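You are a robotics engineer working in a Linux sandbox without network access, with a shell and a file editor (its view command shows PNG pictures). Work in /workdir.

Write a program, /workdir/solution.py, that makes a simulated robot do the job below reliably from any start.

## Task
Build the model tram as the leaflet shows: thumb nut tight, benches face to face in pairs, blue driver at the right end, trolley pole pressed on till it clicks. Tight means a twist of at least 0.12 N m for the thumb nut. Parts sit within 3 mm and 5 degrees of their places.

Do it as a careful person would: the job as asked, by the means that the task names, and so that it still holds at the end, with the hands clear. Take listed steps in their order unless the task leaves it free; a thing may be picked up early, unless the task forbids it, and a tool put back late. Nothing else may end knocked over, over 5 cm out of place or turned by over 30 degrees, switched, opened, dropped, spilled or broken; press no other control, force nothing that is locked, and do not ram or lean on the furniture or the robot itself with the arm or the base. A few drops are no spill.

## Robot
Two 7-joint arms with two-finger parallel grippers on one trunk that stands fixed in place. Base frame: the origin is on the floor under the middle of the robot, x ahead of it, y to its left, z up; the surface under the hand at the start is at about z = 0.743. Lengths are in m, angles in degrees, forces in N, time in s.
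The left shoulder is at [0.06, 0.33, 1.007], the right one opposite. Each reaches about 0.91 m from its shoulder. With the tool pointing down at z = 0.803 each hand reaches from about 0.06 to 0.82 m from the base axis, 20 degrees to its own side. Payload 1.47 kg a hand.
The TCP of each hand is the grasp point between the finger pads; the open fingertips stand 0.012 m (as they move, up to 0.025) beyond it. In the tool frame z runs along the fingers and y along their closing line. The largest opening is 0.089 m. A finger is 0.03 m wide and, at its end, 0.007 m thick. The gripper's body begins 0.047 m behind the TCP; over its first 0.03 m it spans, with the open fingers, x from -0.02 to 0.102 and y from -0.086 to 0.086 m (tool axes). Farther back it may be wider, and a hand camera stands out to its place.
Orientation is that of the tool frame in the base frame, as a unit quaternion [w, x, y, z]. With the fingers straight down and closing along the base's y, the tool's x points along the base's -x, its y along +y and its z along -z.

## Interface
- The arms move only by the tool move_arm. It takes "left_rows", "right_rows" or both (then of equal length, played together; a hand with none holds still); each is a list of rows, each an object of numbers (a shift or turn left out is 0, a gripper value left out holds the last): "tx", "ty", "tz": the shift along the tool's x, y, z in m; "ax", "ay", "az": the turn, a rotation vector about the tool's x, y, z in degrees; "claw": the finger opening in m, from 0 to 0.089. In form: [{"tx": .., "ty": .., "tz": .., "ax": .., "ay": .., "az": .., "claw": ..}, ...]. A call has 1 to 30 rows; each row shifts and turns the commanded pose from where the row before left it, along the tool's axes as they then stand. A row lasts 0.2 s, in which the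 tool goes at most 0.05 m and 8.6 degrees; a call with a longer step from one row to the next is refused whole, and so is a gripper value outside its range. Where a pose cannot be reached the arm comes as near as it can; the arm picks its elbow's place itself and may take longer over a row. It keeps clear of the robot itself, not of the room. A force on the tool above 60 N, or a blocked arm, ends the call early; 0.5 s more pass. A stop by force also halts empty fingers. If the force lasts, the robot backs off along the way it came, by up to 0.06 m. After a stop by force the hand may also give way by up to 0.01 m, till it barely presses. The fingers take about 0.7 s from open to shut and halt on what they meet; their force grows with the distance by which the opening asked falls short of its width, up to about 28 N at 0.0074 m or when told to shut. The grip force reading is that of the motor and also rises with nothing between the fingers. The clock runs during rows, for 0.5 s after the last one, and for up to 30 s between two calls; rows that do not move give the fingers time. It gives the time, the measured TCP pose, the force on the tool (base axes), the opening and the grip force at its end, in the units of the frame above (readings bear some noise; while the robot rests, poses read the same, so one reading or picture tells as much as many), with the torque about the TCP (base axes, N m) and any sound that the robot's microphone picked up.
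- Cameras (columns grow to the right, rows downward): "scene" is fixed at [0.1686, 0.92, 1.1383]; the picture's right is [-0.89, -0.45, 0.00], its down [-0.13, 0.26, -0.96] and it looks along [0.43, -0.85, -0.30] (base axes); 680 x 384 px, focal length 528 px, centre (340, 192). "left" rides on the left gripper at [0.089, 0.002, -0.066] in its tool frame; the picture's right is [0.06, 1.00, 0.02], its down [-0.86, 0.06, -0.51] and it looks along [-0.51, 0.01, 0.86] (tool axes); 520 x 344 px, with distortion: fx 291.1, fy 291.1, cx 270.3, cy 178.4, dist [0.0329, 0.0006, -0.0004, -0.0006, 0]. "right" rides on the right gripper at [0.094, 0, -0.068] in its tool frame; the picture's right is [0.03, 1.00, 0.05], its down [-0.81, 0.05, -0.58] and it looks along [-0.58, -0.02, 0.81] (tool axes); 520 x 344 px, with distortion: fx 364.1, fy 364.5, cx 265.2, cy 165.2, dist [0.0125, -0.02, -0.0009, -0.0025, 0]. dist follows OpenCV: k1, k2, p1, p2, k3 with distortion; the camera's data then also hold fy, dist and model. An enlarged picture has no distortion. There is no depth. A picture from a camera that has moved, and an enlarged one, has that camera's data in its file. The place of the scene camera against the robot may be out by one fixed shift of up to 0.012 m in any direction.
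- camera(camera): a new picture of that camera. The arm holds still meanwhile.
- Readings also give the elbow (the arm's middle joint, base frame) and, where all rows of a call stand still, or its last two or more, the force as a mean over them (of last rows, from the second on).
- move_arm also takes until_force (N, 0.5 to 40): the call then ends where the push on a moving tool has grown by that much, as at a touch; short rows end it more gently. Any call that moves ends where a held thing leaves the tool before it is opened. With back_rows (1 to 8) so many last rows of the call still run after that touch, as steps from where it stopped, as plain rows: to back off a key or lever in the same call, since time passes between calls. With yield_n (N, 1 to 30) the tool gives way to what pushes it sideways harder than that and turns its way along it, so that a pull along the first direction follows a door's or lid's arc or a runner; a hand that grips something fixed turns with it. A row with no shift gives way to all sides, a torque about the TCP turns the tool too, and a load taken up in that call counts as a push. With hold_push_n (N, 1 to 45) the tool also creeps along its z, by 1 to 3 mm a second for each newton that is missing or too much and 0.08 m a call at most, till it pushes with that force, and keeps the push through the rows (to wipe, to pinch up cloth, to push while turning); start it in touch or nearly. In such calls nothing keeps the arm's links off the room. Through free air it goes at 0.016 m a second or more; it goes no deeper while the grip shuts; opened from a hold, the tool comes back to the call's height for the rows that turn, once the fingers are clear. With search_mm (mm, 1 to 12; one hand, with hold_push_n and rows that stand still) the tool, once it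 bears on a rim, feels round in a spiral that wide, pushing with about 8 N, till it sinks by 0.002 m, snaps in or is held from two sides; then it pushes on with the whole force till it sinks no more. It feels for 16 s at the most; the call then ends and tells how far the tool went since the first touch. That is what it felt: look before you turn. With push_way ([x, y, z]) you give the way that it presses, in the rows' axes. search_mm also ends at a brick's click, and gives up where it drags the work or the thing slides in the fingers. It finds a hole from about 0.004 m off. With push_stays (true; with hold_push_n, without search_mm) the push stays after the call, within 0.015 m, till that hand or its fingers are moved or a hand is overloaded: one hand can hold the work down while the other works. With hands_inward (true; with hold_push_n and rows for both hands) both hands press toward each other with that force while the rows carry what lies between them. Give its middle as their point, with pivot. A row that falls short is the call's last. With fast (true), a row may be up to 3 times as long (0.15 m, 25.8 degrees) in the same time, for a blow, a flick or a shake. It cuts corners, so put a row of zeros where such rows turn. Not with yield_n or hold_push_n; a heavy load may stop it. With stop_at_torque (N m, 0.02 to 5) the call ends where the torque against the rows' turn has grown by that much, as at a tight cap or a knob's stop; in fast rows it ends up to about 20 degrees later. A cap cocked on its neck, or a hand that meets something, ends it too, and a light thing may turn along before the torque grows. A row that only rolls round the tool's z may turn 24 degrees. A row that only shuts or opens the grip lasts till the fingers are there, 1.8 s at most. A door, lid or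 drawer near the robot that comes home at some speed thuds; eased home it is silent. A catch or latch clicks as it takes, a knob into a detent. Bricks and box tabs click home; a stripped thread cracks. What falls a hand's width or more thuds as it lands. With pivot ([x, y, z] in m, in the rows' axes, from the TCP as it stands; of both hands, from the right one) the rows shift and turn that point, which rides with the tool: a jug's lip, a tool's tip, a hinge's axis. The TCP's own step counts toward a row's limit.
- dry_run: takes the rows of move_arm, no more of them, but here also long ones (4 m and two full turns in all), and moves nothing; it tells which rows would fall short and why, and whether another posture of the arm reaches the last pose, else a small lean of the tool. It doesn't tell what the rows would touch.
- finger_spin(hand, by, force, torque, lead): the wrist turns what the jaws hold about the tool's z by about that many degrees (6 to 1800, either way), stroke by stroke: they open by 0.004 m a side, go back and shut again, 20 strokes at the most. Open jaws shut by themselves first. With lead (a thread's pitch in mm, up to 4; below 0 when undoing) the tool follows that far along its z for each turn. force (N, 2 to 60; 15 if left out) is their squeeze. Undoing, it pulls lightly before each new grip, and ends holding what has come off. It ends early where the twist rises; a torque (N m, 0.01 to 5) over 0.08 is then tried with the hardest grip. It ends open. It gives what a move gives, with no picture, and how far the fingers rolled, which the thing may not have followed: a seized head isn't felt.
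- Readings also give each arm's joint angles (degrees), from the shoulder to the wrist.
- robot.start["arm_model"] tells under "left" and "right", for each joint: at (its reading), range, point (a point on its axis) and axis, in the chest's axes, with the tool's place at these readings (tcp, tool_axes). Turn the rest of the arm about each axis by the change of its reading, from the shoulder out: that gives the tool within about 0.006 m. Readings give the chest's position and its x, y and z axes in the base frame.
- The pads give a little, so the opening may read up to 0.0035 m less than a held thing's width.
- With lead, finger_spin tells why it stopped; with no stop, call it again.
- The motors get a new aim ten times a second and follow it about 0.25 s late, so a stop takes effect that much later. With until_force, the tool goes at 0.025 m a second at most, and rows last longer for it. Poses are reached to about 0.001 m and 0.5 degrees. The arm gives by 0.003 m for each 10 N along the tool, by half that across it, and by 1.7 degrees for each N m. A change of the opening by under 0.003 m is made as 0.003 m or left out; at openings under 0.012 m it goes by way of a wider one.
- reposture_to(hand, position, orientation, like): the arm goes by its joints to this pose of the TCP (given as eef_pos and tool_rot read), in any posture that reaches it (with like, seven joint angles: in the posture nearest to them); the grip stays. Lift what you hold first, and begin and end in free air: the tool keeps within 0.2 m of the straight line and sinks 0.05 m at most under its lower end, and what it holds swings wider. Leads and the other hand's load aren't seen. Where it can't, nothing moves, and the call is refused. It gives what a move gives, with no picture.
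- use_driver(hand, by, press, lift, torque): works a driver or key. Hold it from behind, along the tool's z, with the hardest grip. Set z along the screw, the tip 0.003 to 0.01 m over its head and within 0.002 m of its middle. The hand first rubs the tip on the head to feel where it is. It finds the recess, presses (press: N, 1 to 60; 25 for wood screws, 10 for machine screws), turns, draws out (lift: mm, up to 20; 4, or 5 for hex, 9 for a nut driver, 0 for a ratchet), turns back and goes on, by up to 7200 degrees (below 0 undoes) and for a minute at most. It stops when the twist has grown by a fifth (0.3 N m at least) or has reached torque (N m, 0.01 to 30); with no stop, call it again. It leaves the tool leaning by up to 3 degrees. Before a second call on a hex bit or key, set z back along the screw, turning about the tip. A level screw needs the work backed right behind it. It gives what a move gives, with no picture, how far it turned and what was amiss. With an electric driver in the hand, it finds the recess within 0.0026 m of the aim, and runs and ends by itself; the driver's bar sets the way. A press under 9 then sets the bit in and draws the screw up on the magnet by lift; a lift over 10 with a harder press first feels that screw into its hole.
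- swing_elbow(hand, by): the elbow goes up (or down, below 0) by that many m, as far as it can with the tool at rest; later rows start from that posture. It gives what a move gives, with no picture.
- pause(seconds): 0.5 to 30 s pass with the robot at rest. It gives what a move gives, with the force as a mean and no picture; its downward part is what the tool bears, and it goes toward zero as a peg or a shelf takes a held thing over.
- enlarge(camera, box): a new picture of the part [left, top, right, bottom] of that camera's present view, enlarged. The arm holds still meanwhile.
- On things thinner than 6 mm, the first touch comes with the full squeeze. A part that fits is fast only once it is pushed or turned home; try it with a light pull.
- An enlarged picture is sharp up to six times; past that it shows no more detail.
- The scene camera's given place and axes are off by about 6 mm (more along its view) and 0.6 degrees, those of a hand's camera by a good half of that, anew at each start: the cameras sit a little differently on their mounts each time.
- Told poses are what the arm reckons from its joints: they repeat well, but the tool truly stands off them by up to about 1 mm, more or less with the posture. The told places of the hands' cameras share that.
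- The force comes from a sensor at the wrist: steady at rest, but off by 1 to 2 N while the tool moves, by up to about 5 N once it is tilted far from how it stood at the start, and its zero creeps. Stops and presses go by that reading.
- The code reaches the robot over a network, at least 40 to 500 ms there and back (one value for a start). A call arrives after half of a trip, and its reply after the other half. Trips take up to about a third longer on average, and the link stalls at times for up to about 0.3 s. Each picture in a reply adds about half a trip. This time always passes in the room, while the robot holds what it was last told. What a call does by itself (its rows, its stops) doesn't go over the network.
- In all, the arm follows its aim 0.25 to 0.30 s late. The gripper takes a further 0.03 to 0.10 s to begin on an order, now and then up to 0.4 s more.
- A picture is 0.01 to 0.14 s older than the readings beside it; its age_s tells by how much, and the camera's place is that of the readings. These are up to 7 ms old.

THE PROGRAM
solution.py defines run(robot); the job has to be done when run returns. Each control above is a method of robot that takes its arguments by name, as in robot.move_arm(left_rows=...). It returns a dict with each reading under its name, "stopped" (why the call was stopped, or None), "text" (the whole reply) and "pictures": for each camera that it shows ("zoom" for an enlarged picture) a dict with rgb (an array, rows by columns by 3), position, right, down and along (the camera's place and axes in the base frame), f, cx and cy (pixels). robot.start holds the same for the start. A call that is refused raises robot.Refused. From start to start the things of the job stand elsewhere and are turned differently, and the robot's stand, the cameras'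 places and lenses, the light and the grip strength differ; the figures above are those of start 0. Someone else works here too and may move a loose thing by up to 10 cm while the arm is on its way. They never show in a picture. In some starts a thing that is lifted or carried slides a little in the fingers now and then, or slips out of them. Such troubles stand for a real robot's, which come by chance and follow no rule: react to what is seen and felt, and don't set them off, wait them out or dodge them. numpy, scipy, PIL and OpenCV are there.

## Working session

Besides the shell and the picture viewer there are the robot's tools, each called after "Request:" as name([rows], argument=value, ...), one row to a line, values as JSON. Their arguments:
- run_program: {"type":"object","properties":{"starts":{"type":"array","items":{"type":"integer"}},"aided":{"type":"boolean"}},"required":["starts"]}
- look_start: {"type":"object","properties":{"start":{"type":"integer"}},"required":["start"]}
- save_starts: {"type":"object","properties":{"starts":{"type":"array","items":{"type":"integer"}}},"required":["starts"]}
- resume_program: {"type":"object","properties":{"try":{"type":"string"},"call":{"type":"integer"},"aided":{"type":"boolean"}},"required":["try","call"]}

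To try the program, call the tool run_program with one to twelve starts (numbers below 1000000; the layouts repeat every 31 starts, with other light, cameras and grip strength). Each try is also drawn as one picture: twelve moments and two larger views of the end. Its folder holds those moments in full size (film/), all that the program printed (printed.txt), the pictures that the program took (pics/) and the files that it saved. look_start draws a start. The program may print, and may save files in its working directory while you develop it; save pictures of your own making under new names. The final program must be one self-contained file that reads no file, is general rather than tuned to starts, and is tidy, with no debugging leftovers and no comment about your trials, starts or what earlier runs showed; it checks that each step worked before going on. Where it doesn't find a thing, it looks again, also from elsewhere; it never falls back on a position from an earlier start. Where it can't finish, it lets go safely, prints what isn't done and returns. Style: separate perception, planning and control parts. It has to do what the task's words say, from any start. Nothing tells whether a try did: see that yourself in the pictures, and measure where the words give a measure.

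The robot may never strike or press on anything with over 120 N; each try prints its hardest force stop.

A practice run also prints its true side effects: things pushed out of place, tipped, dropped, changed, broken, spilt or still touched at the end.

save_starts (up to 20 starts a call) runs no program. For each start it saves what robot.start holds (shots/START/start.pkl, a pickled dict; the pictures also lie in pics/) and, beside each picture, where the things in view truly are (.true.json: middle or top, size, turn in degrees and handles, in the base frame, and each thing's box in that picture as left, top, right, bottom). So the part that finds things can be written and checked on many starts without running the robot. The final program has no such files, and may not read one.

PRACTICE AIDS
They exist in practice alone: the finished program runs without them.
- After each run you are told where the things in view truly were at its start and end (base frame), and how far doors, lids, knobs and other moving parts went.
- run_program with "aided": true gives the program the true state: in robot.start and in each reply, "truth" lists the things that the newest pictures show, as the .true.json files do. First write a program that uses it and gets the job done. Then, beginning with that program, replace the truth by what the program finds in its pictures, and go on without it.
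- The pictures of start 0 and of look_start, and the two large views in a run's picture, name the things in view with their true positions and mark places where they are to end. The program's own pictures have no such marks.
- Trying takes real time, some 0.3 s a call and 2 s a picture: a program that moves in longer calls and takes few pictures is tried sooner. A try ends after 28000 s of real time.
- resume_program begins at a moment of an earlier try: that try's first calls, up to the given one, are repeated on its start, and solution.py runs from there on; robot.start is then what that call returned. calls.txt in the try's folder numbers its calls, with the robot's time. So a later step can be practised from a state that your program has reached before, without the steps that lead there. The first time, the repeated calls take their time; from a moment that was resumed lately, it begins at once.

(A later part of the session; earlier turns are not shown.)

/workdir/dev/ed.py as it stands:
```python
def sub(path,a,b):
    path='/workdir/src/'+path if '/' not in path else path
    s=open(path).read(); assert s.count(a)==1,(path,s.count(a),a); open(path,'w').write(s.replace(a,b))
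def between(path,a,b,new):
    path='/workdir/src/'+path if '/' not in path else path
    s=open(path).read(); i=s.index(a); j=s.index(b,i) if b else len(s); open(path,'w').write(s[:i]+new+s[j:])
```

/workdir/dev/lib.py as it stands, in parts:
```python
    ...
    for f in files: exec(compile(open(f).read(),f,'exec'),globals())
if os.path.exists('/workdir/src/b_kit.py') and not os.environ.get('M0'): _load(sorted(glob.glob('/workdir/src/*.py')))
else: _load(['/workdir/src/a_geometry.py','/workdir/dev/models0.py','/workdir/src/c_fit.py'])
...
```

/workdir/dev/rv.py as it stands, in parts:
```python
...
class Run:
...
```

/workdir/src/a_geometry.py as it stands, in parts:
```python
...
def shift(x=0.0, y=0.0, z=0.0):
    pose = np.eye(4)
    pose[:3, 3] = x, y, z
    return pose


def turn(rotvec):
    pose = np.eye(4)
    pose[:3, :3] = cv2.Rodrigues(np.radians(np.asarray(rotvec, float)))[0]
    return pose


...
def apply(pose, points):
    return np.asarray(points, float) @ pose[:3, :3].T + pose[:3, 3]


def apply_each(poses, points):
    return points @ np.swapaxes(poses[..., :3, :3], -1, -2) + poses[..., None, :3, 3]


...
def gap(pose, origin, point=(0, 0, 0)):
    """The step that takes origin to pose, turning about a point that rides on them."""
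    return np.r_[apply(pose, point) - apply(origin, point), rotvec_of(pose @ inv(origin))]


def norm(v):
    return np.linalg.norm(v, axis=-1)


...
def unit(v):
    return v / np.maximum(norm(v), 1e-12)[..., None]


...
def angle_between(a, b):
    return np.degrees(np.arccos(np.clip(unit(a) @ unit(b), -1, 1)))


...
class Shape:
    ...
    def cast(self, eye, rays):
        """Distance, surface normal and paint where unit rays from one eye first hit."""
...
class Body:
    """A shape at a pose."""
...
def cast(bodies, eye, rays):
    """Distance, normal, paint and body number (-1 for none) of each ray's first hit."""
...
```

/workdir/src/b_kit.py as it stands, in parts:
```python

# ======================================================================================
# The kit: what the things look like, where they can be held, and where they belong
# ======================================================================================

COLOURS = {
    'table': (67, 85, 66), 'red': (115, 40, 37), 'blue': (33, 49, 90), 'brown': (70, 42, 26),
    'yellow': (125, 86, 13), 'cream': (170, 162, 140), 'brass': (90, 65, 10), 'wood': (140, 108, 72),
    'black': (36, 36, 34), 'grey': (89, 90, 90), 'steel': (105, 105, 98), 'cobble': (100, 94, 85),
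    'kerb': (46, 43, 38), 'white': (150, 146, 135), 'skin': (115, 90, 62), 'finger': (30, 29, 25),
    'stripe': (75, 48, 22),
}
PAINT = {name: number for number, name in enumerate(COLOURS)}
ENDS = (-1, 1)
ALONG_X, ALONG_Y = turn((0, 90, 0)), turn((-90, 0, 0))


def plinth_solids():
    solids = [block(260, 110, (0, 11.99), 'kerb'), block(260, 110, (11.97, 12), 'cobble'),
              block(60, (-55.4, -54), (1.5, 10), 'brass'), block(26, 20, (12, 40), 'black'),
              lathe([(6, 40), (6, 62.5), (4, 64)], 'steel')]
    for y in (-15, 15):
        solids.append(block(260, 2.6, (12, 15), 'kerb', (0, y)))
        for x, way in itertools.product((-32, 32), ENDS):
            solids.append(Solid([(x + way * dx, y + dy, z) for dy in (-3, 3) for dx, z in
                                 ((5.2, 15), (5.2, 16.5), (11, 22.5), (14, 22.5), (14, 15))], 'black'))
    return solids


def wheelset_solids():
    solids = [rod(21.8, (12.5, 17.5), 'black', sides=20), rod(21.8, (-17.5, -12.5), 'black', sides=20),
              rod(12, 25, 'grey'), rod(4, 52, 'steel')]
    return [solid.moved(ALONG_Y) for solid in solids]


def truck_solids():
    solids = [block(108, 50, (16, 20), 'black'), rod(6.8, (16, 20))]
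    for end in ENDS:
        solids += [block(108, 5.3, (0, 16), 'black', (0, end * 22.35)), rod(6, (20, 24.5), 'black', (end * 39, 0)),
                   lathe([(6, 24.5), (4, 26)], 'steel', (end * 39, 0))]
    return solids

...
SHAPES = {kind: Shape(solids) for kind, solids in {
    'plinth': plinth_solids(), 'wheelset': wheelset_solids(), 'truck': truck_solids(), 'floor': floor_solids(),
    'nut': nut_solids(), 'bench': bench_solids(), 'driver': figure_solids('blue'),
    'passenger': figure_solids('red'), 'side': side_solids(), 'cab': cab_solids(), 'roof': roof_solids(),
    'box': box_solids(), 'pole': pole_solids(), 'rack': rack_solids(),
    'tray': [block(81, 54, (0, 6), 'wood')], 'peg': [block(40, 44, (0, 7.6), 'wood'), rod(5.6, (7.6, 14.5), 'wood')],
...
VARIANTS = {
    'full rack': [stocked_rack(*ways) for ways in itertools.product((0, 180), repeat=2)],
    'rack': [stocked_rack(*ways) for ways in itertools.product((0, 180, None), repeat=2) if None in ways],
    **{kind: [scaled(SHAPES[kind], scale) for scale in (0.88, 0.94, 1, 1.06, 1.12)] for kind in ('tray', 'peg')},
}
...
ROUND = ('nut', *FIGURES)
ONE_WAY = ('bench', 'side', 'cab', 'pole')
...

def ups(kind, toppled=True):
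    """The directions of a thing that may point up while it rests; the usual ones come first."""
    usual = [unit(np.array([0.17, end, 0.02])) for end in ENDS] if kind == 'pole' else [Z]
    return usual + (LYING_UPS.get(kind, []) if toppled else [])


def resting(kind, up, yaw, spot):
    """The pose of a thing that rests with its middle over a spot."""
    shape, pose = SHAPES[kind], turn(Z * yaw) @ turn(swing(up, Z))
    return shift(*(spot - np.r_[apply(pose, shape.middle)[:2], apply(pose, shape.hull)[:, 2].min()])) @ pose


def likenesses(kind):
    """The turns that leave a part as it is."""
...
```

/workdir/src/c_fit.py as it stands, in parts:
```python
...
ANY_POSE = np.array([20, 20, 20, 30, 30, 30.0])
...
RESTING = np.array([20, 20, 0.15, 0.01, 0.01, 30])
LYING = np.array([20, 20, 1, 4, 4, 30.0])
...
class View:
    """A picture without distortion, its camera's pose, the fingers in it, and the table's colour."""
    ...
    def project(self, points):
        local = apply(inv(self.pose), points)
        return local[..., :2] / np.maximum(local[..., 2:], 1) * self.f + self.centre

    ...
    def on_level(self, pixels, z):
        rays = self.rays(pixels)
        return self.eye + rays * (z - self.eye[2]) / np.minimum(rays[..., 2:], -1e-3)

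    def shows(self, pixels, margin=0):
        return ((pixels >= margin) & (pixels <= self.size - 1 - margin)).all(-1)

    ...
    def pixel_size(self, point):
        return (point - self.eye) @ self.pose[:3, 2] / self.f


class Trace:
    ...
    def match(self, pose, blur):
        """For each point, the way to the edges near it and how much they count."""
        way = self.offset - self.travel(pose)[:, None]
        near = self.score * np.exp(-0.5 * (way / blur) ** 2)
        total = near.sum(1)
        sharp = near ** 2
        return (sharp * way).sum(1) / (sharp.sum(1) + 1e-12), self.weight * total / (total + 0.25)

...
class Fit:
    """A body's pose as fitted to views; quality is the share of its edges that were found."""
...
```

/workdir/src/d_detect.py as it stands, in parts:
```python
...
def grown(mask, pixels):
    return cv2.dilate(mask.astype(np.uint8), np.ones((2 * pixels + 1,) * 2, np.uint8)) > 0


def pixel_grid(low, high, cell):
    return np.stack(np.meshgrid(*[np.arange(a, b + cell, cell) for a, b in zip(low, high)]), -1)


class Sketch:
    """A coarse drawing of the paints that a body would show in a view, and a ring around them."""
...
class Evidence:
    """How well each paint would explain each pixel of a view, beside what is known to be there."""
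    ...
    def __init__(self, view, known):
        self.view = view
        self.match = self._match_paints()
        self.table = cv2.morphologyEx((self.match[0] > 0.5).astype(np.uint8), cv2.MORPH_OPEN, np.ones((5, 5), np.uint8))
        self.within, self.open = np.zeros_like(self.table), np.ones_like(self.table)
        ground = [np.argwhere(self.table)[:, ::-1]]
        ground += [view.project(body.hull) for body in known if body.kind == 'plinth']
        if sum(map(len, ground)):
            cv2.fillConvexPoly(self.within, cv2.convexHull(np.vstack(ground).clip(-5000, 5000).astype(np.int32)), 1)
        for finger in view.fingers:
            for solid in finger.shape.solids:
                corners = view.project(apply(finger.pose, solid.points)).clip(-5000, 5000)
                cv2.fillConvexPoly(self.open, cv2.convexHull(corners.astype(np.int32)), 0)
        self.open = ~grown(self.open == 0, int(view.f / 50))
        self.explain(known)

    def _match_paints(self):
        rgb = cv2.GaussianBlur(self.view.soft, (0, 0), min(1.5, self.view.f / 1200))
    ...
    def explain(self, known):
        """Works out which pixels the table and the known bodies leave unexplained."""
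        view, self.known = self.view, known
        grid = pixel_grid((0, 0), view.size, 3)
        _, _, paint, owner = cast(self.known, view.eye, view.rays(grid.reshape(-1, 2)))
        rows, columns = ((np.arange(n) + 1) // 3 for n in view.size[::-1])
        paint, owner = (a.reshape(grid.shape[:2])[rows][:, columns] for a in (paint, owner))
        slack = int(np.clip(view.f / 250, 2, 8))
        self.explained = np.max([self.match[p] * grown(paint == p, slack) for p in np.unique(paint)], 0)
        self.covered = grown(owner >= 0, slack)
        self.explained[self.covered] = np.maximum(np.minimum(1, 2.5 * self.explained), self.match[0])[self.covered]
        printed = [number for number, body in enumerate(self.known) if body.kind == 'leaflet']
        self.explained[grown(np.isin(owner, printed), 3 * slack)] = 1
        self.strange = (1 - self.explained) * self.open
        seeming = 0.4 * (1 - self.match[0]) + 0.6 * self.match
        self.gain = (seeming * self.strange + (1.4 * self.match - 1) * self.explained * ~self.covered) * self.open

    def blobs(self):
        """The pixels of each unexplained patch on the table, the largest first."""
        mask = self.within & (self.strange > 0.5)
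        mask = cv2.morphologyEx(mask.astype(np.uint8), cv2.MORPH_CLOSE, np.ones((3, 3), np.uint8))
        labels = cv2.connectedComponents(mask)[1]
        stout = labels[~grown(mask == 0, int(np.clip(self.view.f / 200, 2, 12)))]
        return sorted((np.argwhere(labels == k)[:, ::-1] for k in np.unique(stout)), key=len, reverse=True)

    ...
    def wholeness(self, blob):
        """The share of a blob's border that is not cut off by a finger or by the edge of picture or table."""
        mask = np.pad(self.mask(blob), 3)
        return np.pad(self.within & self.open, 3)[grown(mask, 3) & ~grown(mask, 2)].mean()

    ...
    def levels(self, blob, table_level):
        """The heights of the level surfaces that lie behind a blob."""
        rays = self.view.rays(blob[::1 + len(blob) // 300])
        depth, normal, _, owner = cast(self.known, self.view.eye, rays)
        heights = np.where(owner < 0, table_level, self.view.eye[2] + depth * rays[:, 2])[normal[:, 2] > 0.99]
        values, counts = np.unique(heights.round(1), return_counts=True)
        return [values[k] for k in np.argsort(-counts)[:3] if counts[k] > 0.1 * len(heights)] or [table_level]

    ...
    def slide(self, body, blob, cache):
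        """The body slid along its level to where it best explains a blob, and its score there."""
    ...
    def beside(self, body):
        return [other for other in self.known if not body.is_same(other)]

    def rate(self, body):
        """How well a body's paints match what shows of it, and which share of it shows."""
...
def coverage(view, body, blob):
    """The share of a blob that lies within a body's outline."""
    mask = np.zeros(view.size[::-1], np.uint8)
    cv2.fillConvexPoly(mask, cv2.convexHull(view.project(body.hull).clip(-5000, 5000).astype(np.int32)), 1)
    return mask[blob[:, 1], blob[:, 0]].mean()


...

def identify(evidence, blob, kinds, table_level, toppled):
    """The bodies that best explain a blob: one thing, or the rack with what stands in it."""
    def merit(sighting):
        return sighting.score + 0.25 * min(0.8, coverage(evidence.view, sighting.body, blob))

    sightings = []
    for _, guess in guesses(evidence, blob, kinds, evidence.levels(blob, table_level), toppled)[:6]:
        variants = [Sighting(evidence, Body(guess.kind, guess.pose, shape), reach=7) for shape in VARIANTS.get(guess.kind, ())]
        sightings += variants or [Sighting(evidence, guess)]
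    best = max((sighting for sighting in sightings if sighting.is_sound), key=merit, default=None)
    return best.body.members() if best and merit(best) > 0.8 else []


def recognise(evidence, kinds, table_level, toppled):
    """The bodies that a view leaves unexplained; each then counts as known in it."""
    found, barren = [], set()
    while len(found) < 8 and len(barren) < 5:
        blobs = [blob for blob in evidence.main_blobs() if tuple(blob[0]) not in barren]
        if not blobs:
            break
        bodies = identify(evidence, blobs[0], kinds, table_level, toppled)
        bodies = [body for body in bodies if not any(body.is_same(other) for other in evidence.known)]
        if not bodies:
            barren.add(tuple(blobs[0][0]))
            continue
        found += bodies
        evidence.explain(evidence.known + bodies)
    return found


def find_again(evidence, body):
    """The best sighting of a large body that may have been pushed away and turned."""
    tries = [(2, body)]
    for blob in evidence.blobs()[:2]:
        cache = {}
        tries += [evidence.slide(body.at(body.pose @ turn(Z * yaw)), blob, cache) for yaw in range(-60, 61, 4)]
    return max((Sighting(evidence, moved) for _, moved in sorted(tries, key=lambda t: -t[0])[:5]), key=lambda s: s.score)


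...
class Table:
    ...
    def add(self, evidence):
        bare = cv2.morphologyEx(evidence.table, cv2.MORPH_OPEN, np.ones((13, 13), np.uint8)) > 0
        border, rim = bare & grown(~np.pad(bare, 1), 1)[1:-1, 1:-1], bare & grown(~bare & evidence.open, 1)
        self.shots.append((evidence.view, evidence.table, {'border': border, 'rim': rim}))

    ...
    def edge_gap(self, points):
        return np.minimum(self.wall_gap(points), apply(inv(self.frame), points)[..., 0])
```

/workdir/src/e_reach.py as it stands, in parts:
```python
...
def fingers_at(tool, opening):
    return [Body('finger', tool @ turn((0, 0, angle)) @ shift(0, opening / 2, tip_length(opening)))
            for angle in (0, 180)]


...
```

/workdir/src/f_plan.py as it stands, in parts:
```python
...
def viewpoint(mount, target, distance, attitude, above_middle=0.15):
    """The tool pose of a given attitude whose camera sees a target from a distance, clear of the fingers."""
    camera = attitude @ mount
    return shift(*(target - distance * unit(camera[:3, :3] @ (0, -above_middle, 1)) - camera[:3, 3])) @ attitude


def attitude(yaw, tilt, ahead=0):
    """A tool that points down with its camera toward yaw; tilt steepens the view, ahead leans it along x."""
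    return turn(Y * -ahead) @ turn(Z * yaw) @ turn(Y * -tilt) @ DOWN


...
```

```bash
cd /workdir && cp -r src /tmp/src_036 && cd dev && cat > /tmp/e.py <<'E'
from ed import *
# ---- detection
between('d_detect.py',"        self.table = cv2.morphologyEx((self.match[0] > 0.5)","        self.explain(known)\n\n    def _match",'''        fingers = [silhouette(view, view.project(apply(finger.pose, solid.points)))
                   for finger in view.fingers for solid in finger.shape.solids]
        self.open = ~grown(np.any(fingers, 0), int(view.f / 50))
        self.table = stout(self.open & (self.match[0] > 0.5), 2)
        ground = [np.argwhere(self.table)[:, ::-1], *[view.project(body.hull) for body in known if body.kind != 'leaflet']]
        self.within = ~grown(~silhouette(view, np.vstack(ground)), 2)
''')
sub('d_detect.py','''def pixel_grid(low''','''def stout(mask, pixels):
    """The parts of a mask that are thicker than some pixels each way."""
    return grown(~grown(~mask, pixels), pixels)


def silhouette(view, pixels):
    """The mask of the convex hull of some pixels."""
    mask = np.zeros(view.size[::-1], np.uint8)
    if len(pixels):
        cv2.fillConvexPoly(mask, cv2.convexHull(pixels.clip(-5000, 5000).astype(np.int32)), 1)
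    return mask > 0


def pixel_grid(low''')
between('d_detect.py',"        _, _, paint, owner = cast(self.known, view.eye, view.rays(grid","    def blobs(self):",'''        depth, _, paint, owner = cast(self.known, view.eye, view.rays(grid.reshape(-1, 2)))
        rows, columns = ((np.arange(n) + 1) // 3 for n in view.size[::-1])
        self.depth, paint, owner = (a.reshape(grid.shape[:2])[rows][:, columns] for a in (depth, paint, owner))
        slack = int(np.clip(view.f / 250, 2, 8))
        expected = np.max([self.match[p] * grown(paint == p, slack) for p in np.unique(paint)], 0)
        printed = [number for number, body in enumerate(self.known) if body.kind == 'leaflet']
        expected[grown(np.isin(owner, printed), 3 * slack)] = 1
        self.covered = grown(owner >= 0, slack)
        explained = np.where(self.covered, np.maximum(np.minimum(1, 2.5 * expected), self.match[0]), expected)
        self.strange = (1 - explained) * self.open
        seeming = 0.4 * (1 - self.match[0]) + 0.6 * self.match
        self.gain = (seeming * self.strange + (1.4 * self.match - 1) * explained * ~self.covered) * self.open
        self.lead = self.gain + (self.match - expected) * explained * self.covered * self.open

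''')
sub('d_detect.py',"        stout = labels[~grown(mask == 0, int(np.clip(self.view.f / 200, 2, 12)))]\n        return sorted((np.argwhere(labels == k)[:, ::-1] for k in np.unique(stout))",
"        kept = labels[stout(mask > 0, int(np.clip(self.view.f / 200, 2, 12)))]\n        return sorted((np.argwhere(labels == k)[:, ::-1] for k in np.unique(kept))")
sub('d_detect.py','''is not cut off by a finger or by the edge of picture or table."""
        mask = np.pad(self.mask(blob), 3)
        return np.pad(self.within & self.open, 3)[grown(mask, 3) & ~grown(mask, 2)].mean()''','''is not cut off by a finger or by the picture's edge."""
        mask = np.pad(self.mask(blob), 5)
        return np.pad(self.open, 5)[grown(mask, 5) & ~grown(mask, 4)].mean()''')
between('d_detect.py',"    mask = np.zeros(view.size[::-1], np.uint8)\n    cv2.fillConvexPoly(mask, cv2.convexHull(view.project(body.hull)","def identify(",'''    return silhouette(view, view.project(body.hull))[blob[:, 1], blob[:, 0]].mean()


class Sighting:
    """A guess at a body, fitted to views and judged by its edges and its paints."""

    def __init__(self, evidences, body, freedom=None, reach=None):
        if freedom is None:
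            freedom = RESTING if body.pose[2, 2] > 0.999 else LYING
        self.fit = Fit(body, [evidence.view for evidence in evidences], evidences[0].beside(body), freedom,
                       reach or max(3.0, 0.08 * body.shape.radius))
        self.body = self.fit.body
        paints, shown = np.array([evidence.rate(self.body) for evidence in evidences]).T
        self.paints, self.shown = paints @ shown / (shown.sum() + 1e-6), shown.max()
        self.score = (self.paints + self.fit.quality) / 2
        self.is_sound = self.shown > 0.5 and self.score > (0.5 if body.kind in VARIANTS else 0.62)


def guesses(evidence, blob, kinds, levels):
    """Bodies that rest in their usual way and may explain a blob, with their scores, the best first."""
    view, cache, found = evidence.view, {}, []
    for kind, level in itertools.product(kinds, levels):
        for up in usual_ups(kind):
            height = Body(kind, resting(kind, up, 0, Z * level)).middle[2]
            spot = np.r_[view.on_level(blob.mean(0), height)[:2], level]
            sketch = Sketch(view, Body(kind, resting(kind, up, 45, spot)))
            if sketch.inside.sum() * sketch.cell ** 2 > 5 * len(blob):
                continue

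            def tried(yaw, spot):
                return *evidence.slide(Body(kind, resting(kind, up, yaw, spot)), blob, cache), yaw

            full = 30 if kind in ROUND else 360 if kind in ONE_WAY else 180
            coarse = [tried(yaw, spot) for yaw in range(0, full, 6 if kind == 'pole' else 20)]
            peaks = [c for k, c in enumerate(coarse) if c[0] >= max(coarse[k - 1][0], coarse[(k + 1) % len(coarse)][0])]
            for best in sorted(peaks, key=lambda c: -c[0])[:2]:
                for step in (8, 3) if best[0] > 0.1 else ():
                    there = np.r_[best[1].middle[:2], level]
                    best = max((tried(best[2] + k * step, there) for k in (-1, 0, 1)), key=lambda c: c[0])
                found.append(best[:2])
    return sorted(found, key=lambda guess: -guess[0])


''')
sub('d_detect.py',"def identify(evidence, blob, kinds, table_level, toppled):","def identify(evidence, blob, kinds, table_level):")
sub('d_detect.py',"evidence.levels(blob, table_level), toppled)[:6]","evidence.levels(blob, table_level))[:6]")
sub('d_detect.py',"[Sighting(evidence, Body(guess.kind","[Sighting([evidence], Body(guess.kind")
sub('d_detect.py',"[Sighting(evidence, guess)]","[Sighting([evidence], guess)]")
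sub('d_detect.py',"def recognise(evidence, kinds, table_level, toppled):","def recognise(evidence, kinds, table_level):")
sub('d_detect.py',"kinds, table_level, toppled)\n        bodies","kinds, table_level)\n        bodies")
sub('d_detect.py',"(Sighting(evidence, moved)","(Sighting([evidence], moved)")
sub('d_detect.py',"bare = cv2.morphologyEx(evidence.table, cv2.MORPH_OPEN, np.ones((13, 13), np.uint8)) > 0","bare = stout(evidence.table, 6)")
sub('d_detect.py',"(evidence.view, evidence.table, {","(evidence.view, evidence.table.astype(np.uint8), {")
open('/workdir/src/d_fallen.py','w').write('''

# ======================================================================================
# Perception: finding a part that may lie any way, as after a fall
# ======================================================================================

@functools.cache
class Portraits:
    """What shows of a part from directions all around: evenly spread points, their paints, and its area."""

    def __init__(self, kind):
        shape, rises = SHAPES[kind], np.degrees(np.arcsin(np.linspace(-0.997, 0.997, 300)))
        frames = np.array([turn(Z * 137.5 * k) @ turn(Y * (90 - rise)) for k, rise in enumerate(rises)])[:, :3, :3]
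        cell, shots = shape.radius / 32, []
        grid = pixel_grid((-36 * cell,) * 2, (36 * cell,) * 2, cell).reshape(-1, 2)
        for frame in frames:
            eye, rays = shape.middle + 280 * frame[:, 2], unit(grid @ frame[:, :2].T - 280 * frame[:, 2])
            depth, _, paint = shape.cast(eye, rays)
            hits = np.flatnonzero(np.isfinite(depth))
            some = hits[np.linspace(0, len(hits) - 1, 120).astype(int)]
            shots.append((eye + rays[some] * depth[some, None], paint[some], len(hits) * cell ** 2))
        self.shape, self.directions = shape, frames[:, :, 2]
        self.points, self.paints, self.areas = map(np.array, zip(*shots))

    def explained_areas(self, poses, view, lead):
        """How much more of a view the part would explain at each pose, given each paint's lead in each pixel."""
        toward_eye = (view.eye - apply_each(poses, self.shape.middle[None])) @ poses[:, :3, :3]
        shot = (toward_eye[:, 0] @ self.directions.T).argmax(1)
        pixels = view.project(apply_each(poses, self.points[shot]))
        column, row = np.moveaxis(np.clip(np.rint(pixels), 0, view.size - 1).astype(int), -1, 0)
        return (lead[self.paints[shot], row, column] * view.shows(pixels)).mean(1) * self.areas[shot]


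def centred(shape, middles, turns):
    """The poses of a shape with its middle at some points."""
    poses = np.tile(np.eye(4), (len(middles), 1, 1))
    poses[:, :3, :3], poses[:, :3, 3] = turns.as_matrix(), middles - turns.apply(shape.middle)
    return poses


def likely_poses(evidences, kind, spot, spread):
    """Lets many random poses around a spot climb to where they explain most; returns the best ones, all different."""
    portraits, shape, random = Portraits(kind), SHAPES[kind], np.random.default_rng(0)
    turns = Rotation.from_quat(random.normal(size=(3000, 4)))
    middles = spot + random.uniform(-spread, spread, (len(turns), 3)) * (1, 1, 0.5)
    for scale, kept in zip(np.geomspace(1, 0.08, 14), np.geomspace(600, 60, 14).astype(int)):
        stride, count = scale * (4 + shape.radius / 12), 6000 // len(turns)
        steps = random.normal(size=(count, len(turns), 6)) * (np.arange(count) > 0)[:, None, None]
        parent = np.tile(np.arange(len(turns)), count)
        middles = middles[parent] + stride * steps[..., :3].reshape(-1, 3)
        turns = Rotation.from_rotvec(0.25 * scale * steps[..., 3:].reshape(-1, 3)) * turns[parent]
        poses = centred(shape, middles, turns)
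        scores = sum(portraits.explained_areas(poses, evidence.view, evidence.blurred_lead(shape.paints, spot, stride / 2))
                     for evidence in evidences).reshape(count, -1)
        best = np.argsort(-scores.max(0))[:kept]
        best += scores.argmax(0)[best] * scores.shape[1]
        middles, turns = middles[best], turns[best]
    distinct = []
    for pose in centred(shape, middles, turns):
        if not any(norm(gap(pose @ likeness, other, shape.middle)) < 25 for other in distinct for likeness in likenesses(kind)):
            distinct.append(pose)
    return distinct[:8]


def find_in_any_pose(evidences, kind, spot, spread):
    """The part that views from several sides show near a spot and that is not known yet, or None."""
    def best_of(poses):
        sightings = [Sighting(evidences, Body(kind, pose), ANY_POSE / 2) for pose in poses]
        return max(sightings, key=lambda s: s.score + s.is_sound - 2 * any(map(s.body.is_same, evidences[0].known)))

    pose, middle = best_of(likely_poses(evidences, kind, spot, spread)).body.pose, SHAPES[kind].middle
    best = best_of([pose @ shift(*middle) @ turn(half_turn) @ shift(*-middle) for half_turn in 180 * np.eye(4, 3)] + [pose])
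    return best.body if best.is_sound and not any(map(best.body.is_same, evidences[0].known)) else None


def clues(evidence, kind, table):
    """The spots where a view best suggests a part of some kind, with the share of it that each would make up."""
    view, shape = evidence.view, SHAPES[kind]
    lead = np.maximum(evidence.lead[np.unique(shape.paints)].max(0), 0) * evidence.within
    pixel = view.pixel_size(view.on_level(view.centre, table.level))
    share = cv2.GaussianBlur(lead, (0, 0), 0.35 * np.sqrt(np.median(Portraits(kind).areas)) / pixel)
    found = []
    while len(found) < 4 and share.max() > 0.1:
        _, strength, _, (column, row) = cv2.minMaxLoc(share)
        distance = min(evidence.depth[row, column], norm(view.on_level((column, row), table.level) - view.eye))
        found.append((strength, view.eye + view.rays((column, row)) * (distance - 10)))
        cv2.circle(share, (column, row), int((shape.radius + 10) / pixel), 0, -1)
    return [(strength, spot) for strength, spot in found if table.edge_gap(spot) > -10]
''')
sub('d_detect.py',"    def blobs(self):",'''    def blurred_lead(self, paints, spot, blur):
        lead = np.zeros_like(self.lead)
        for paint in np.unique(paints):
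            lead[paint] = cv2.blur(self.lead[paint], (int(3 * blur / self.view.pixel_size(spot)) | 1,) * 2)
        return lead

    def blobs(self):''')
between('b_kit.py',"def ups(kind, toppled=True):","def resting(",'''def usual_ups(kind):
    """The directions of a thing that point up while it rests in its usual way."""
    return [unit(np.array([0.17, end, 0.02])) for end in ENDS] if kind == 'pole' else [Z]


''')
E
python3 - < /tmp/e.py && cat > t22.py <<'E'
# synthetic test of the any-pose search
from rv import *
R=Run('036_start9'); v0=R.view(max(n for n in R.meta if R.meta[n]['side']=='right')); mount=inv(v0.tool)@v0.pose
COL=np.array(list(COLOURS.values()),float); rng=np.random.default_rng(1)
def render(bodies,tool,points):
    pose=tool@mount; local=apply(inv(pose),points); flat=local[:,:2]/local[:,2:]; f=min(2100,max(364,min((520,344)/np.ptp(flat,axis=0)))); c=np.array([260,172])-f*(flat.min(0)+flat.max(0))/2
    v=View(dict(rgb=np.zeros((344,520,3),'u1'),f=f,cx=c[0],cy=c[1]),pose,fingers_at(tool,88),COL[0])
    d,n,p,o=cast(bodies+v.fingers,v.eye,v.rays(pixel_grid((0,0),(519,343),1).reshape(-1,2)))
    rgb=(COL[p]*(0.62+0.4*np.clip(n@unit(np.array([.3,.2,1])),-.3,1))[:,None]).reshape(344,520,3)
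    rgb=np.clip(cv2.GaussianBlur(rgb,(0,0),1)+rng.normal(0,2,rgb.shape),0,255).astype('u1')
    return View(dict(rgb=rgb,f=f,cx=c[0],cy=c[1]),pose,v.fingers,COL[0])
for kind in sys.argv[2:]:
    res=[]; T=0
    for k in range(int(sys.argv[1])):
        b=Body(kind,resting(kind,unit(rng.normal(size=3)) if SHAPES[kind].radius<50 else unit(rng.normal(size=3)*(.15,1,1)),rng.uniform(0,360),np.array([500,0,740])))
        spot=b.middle+rng.uniform(-1,1,3)*(8+b.shape.radius/5)*(1,1,.5); r=b.shape.radius
        views=[render([b],viewpoint(mount,spot,200+r,attitude(y,t)),spot+(1.2*r+25)*np.vstack([np.eye(3),-np.eye(3)])) for y,t in((100,-15),(0,0),(-100,-15))]
        t=time.time(); x=find_in_any_pose([Evidence(v,[]) for v in views],kind,spot,15+r/4); T+=time.time()-t
        if x is None: res.append('none'); continue
        g=min((gap(x.pose@l,b.pose,b.shape.middle) for l in likenesses(kind)),key=norm)
        a=angle_between(x.pose[:3,2],b.pose[:3,2]) if kind in ROUND else min(angle_between(x.pose[:3,1],e*b.pose[:3,1]) for e in ENDS) if kind=='wheelset' else norm(g[3:])
        res.append(f'{norm(g[:3]):.1f}/{a:.0f}')
    print(kind,f'{T/len(res):.1f}s',*res,flush=True)
E
(python3 t22.py 8 bench box nut driver pole & python3 t22.py 6 cab side roof truck floor wheelset; wait)
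```

```text
cab 7.9s 0.0/0 0.0/0 0.0/0 0.0/0 0.0/0 0.0/0
bench 7.1s 0.0/0 0.0/0 0.0/0 0.0/0 0.0/0 0.0/0 0.0/0 0.0/0
side 7.7s 0.2/0 0.1/0 0.0/0 0.3/0 0.2/0 0.1/0
box 6.3s 0.0/0 0.0/0 0.1/0 0.0/0 0.0/0 0.0/0 0.0/0 0.0/0
roof 8.4s 0.1/0 0.1/0 0.1/0 0.1/0 0.0/0 0.1/0
nut 7.2s 0.0/0 0.0/0 0.0/0 0.0/0 0.0/0 0.1/0 0.0/0 0.0/0
truck 8.0s 0.1/0 0.1/0 0.1/0 0.0/0 0.0/0 0.0/0
driver 5.9s 0.1/0 0.0/0 0.0/0 0.1/0 0.0/0 0.0/0 0.0/0 0.0/0
floor 8.7s 0.4/0 0.1/0 1.7/4 0.3/0 0.4/0 0.4/180
pole 8.2s 0.1/0 0.0/0 0.0/1 0.0/0 0.0/0 0.0/0 0.0/0 0.0/0
wheelset 6.4s 0.0/0 0.0/0 0.0/0 0.0/0 0.0/0 0.0/0
```

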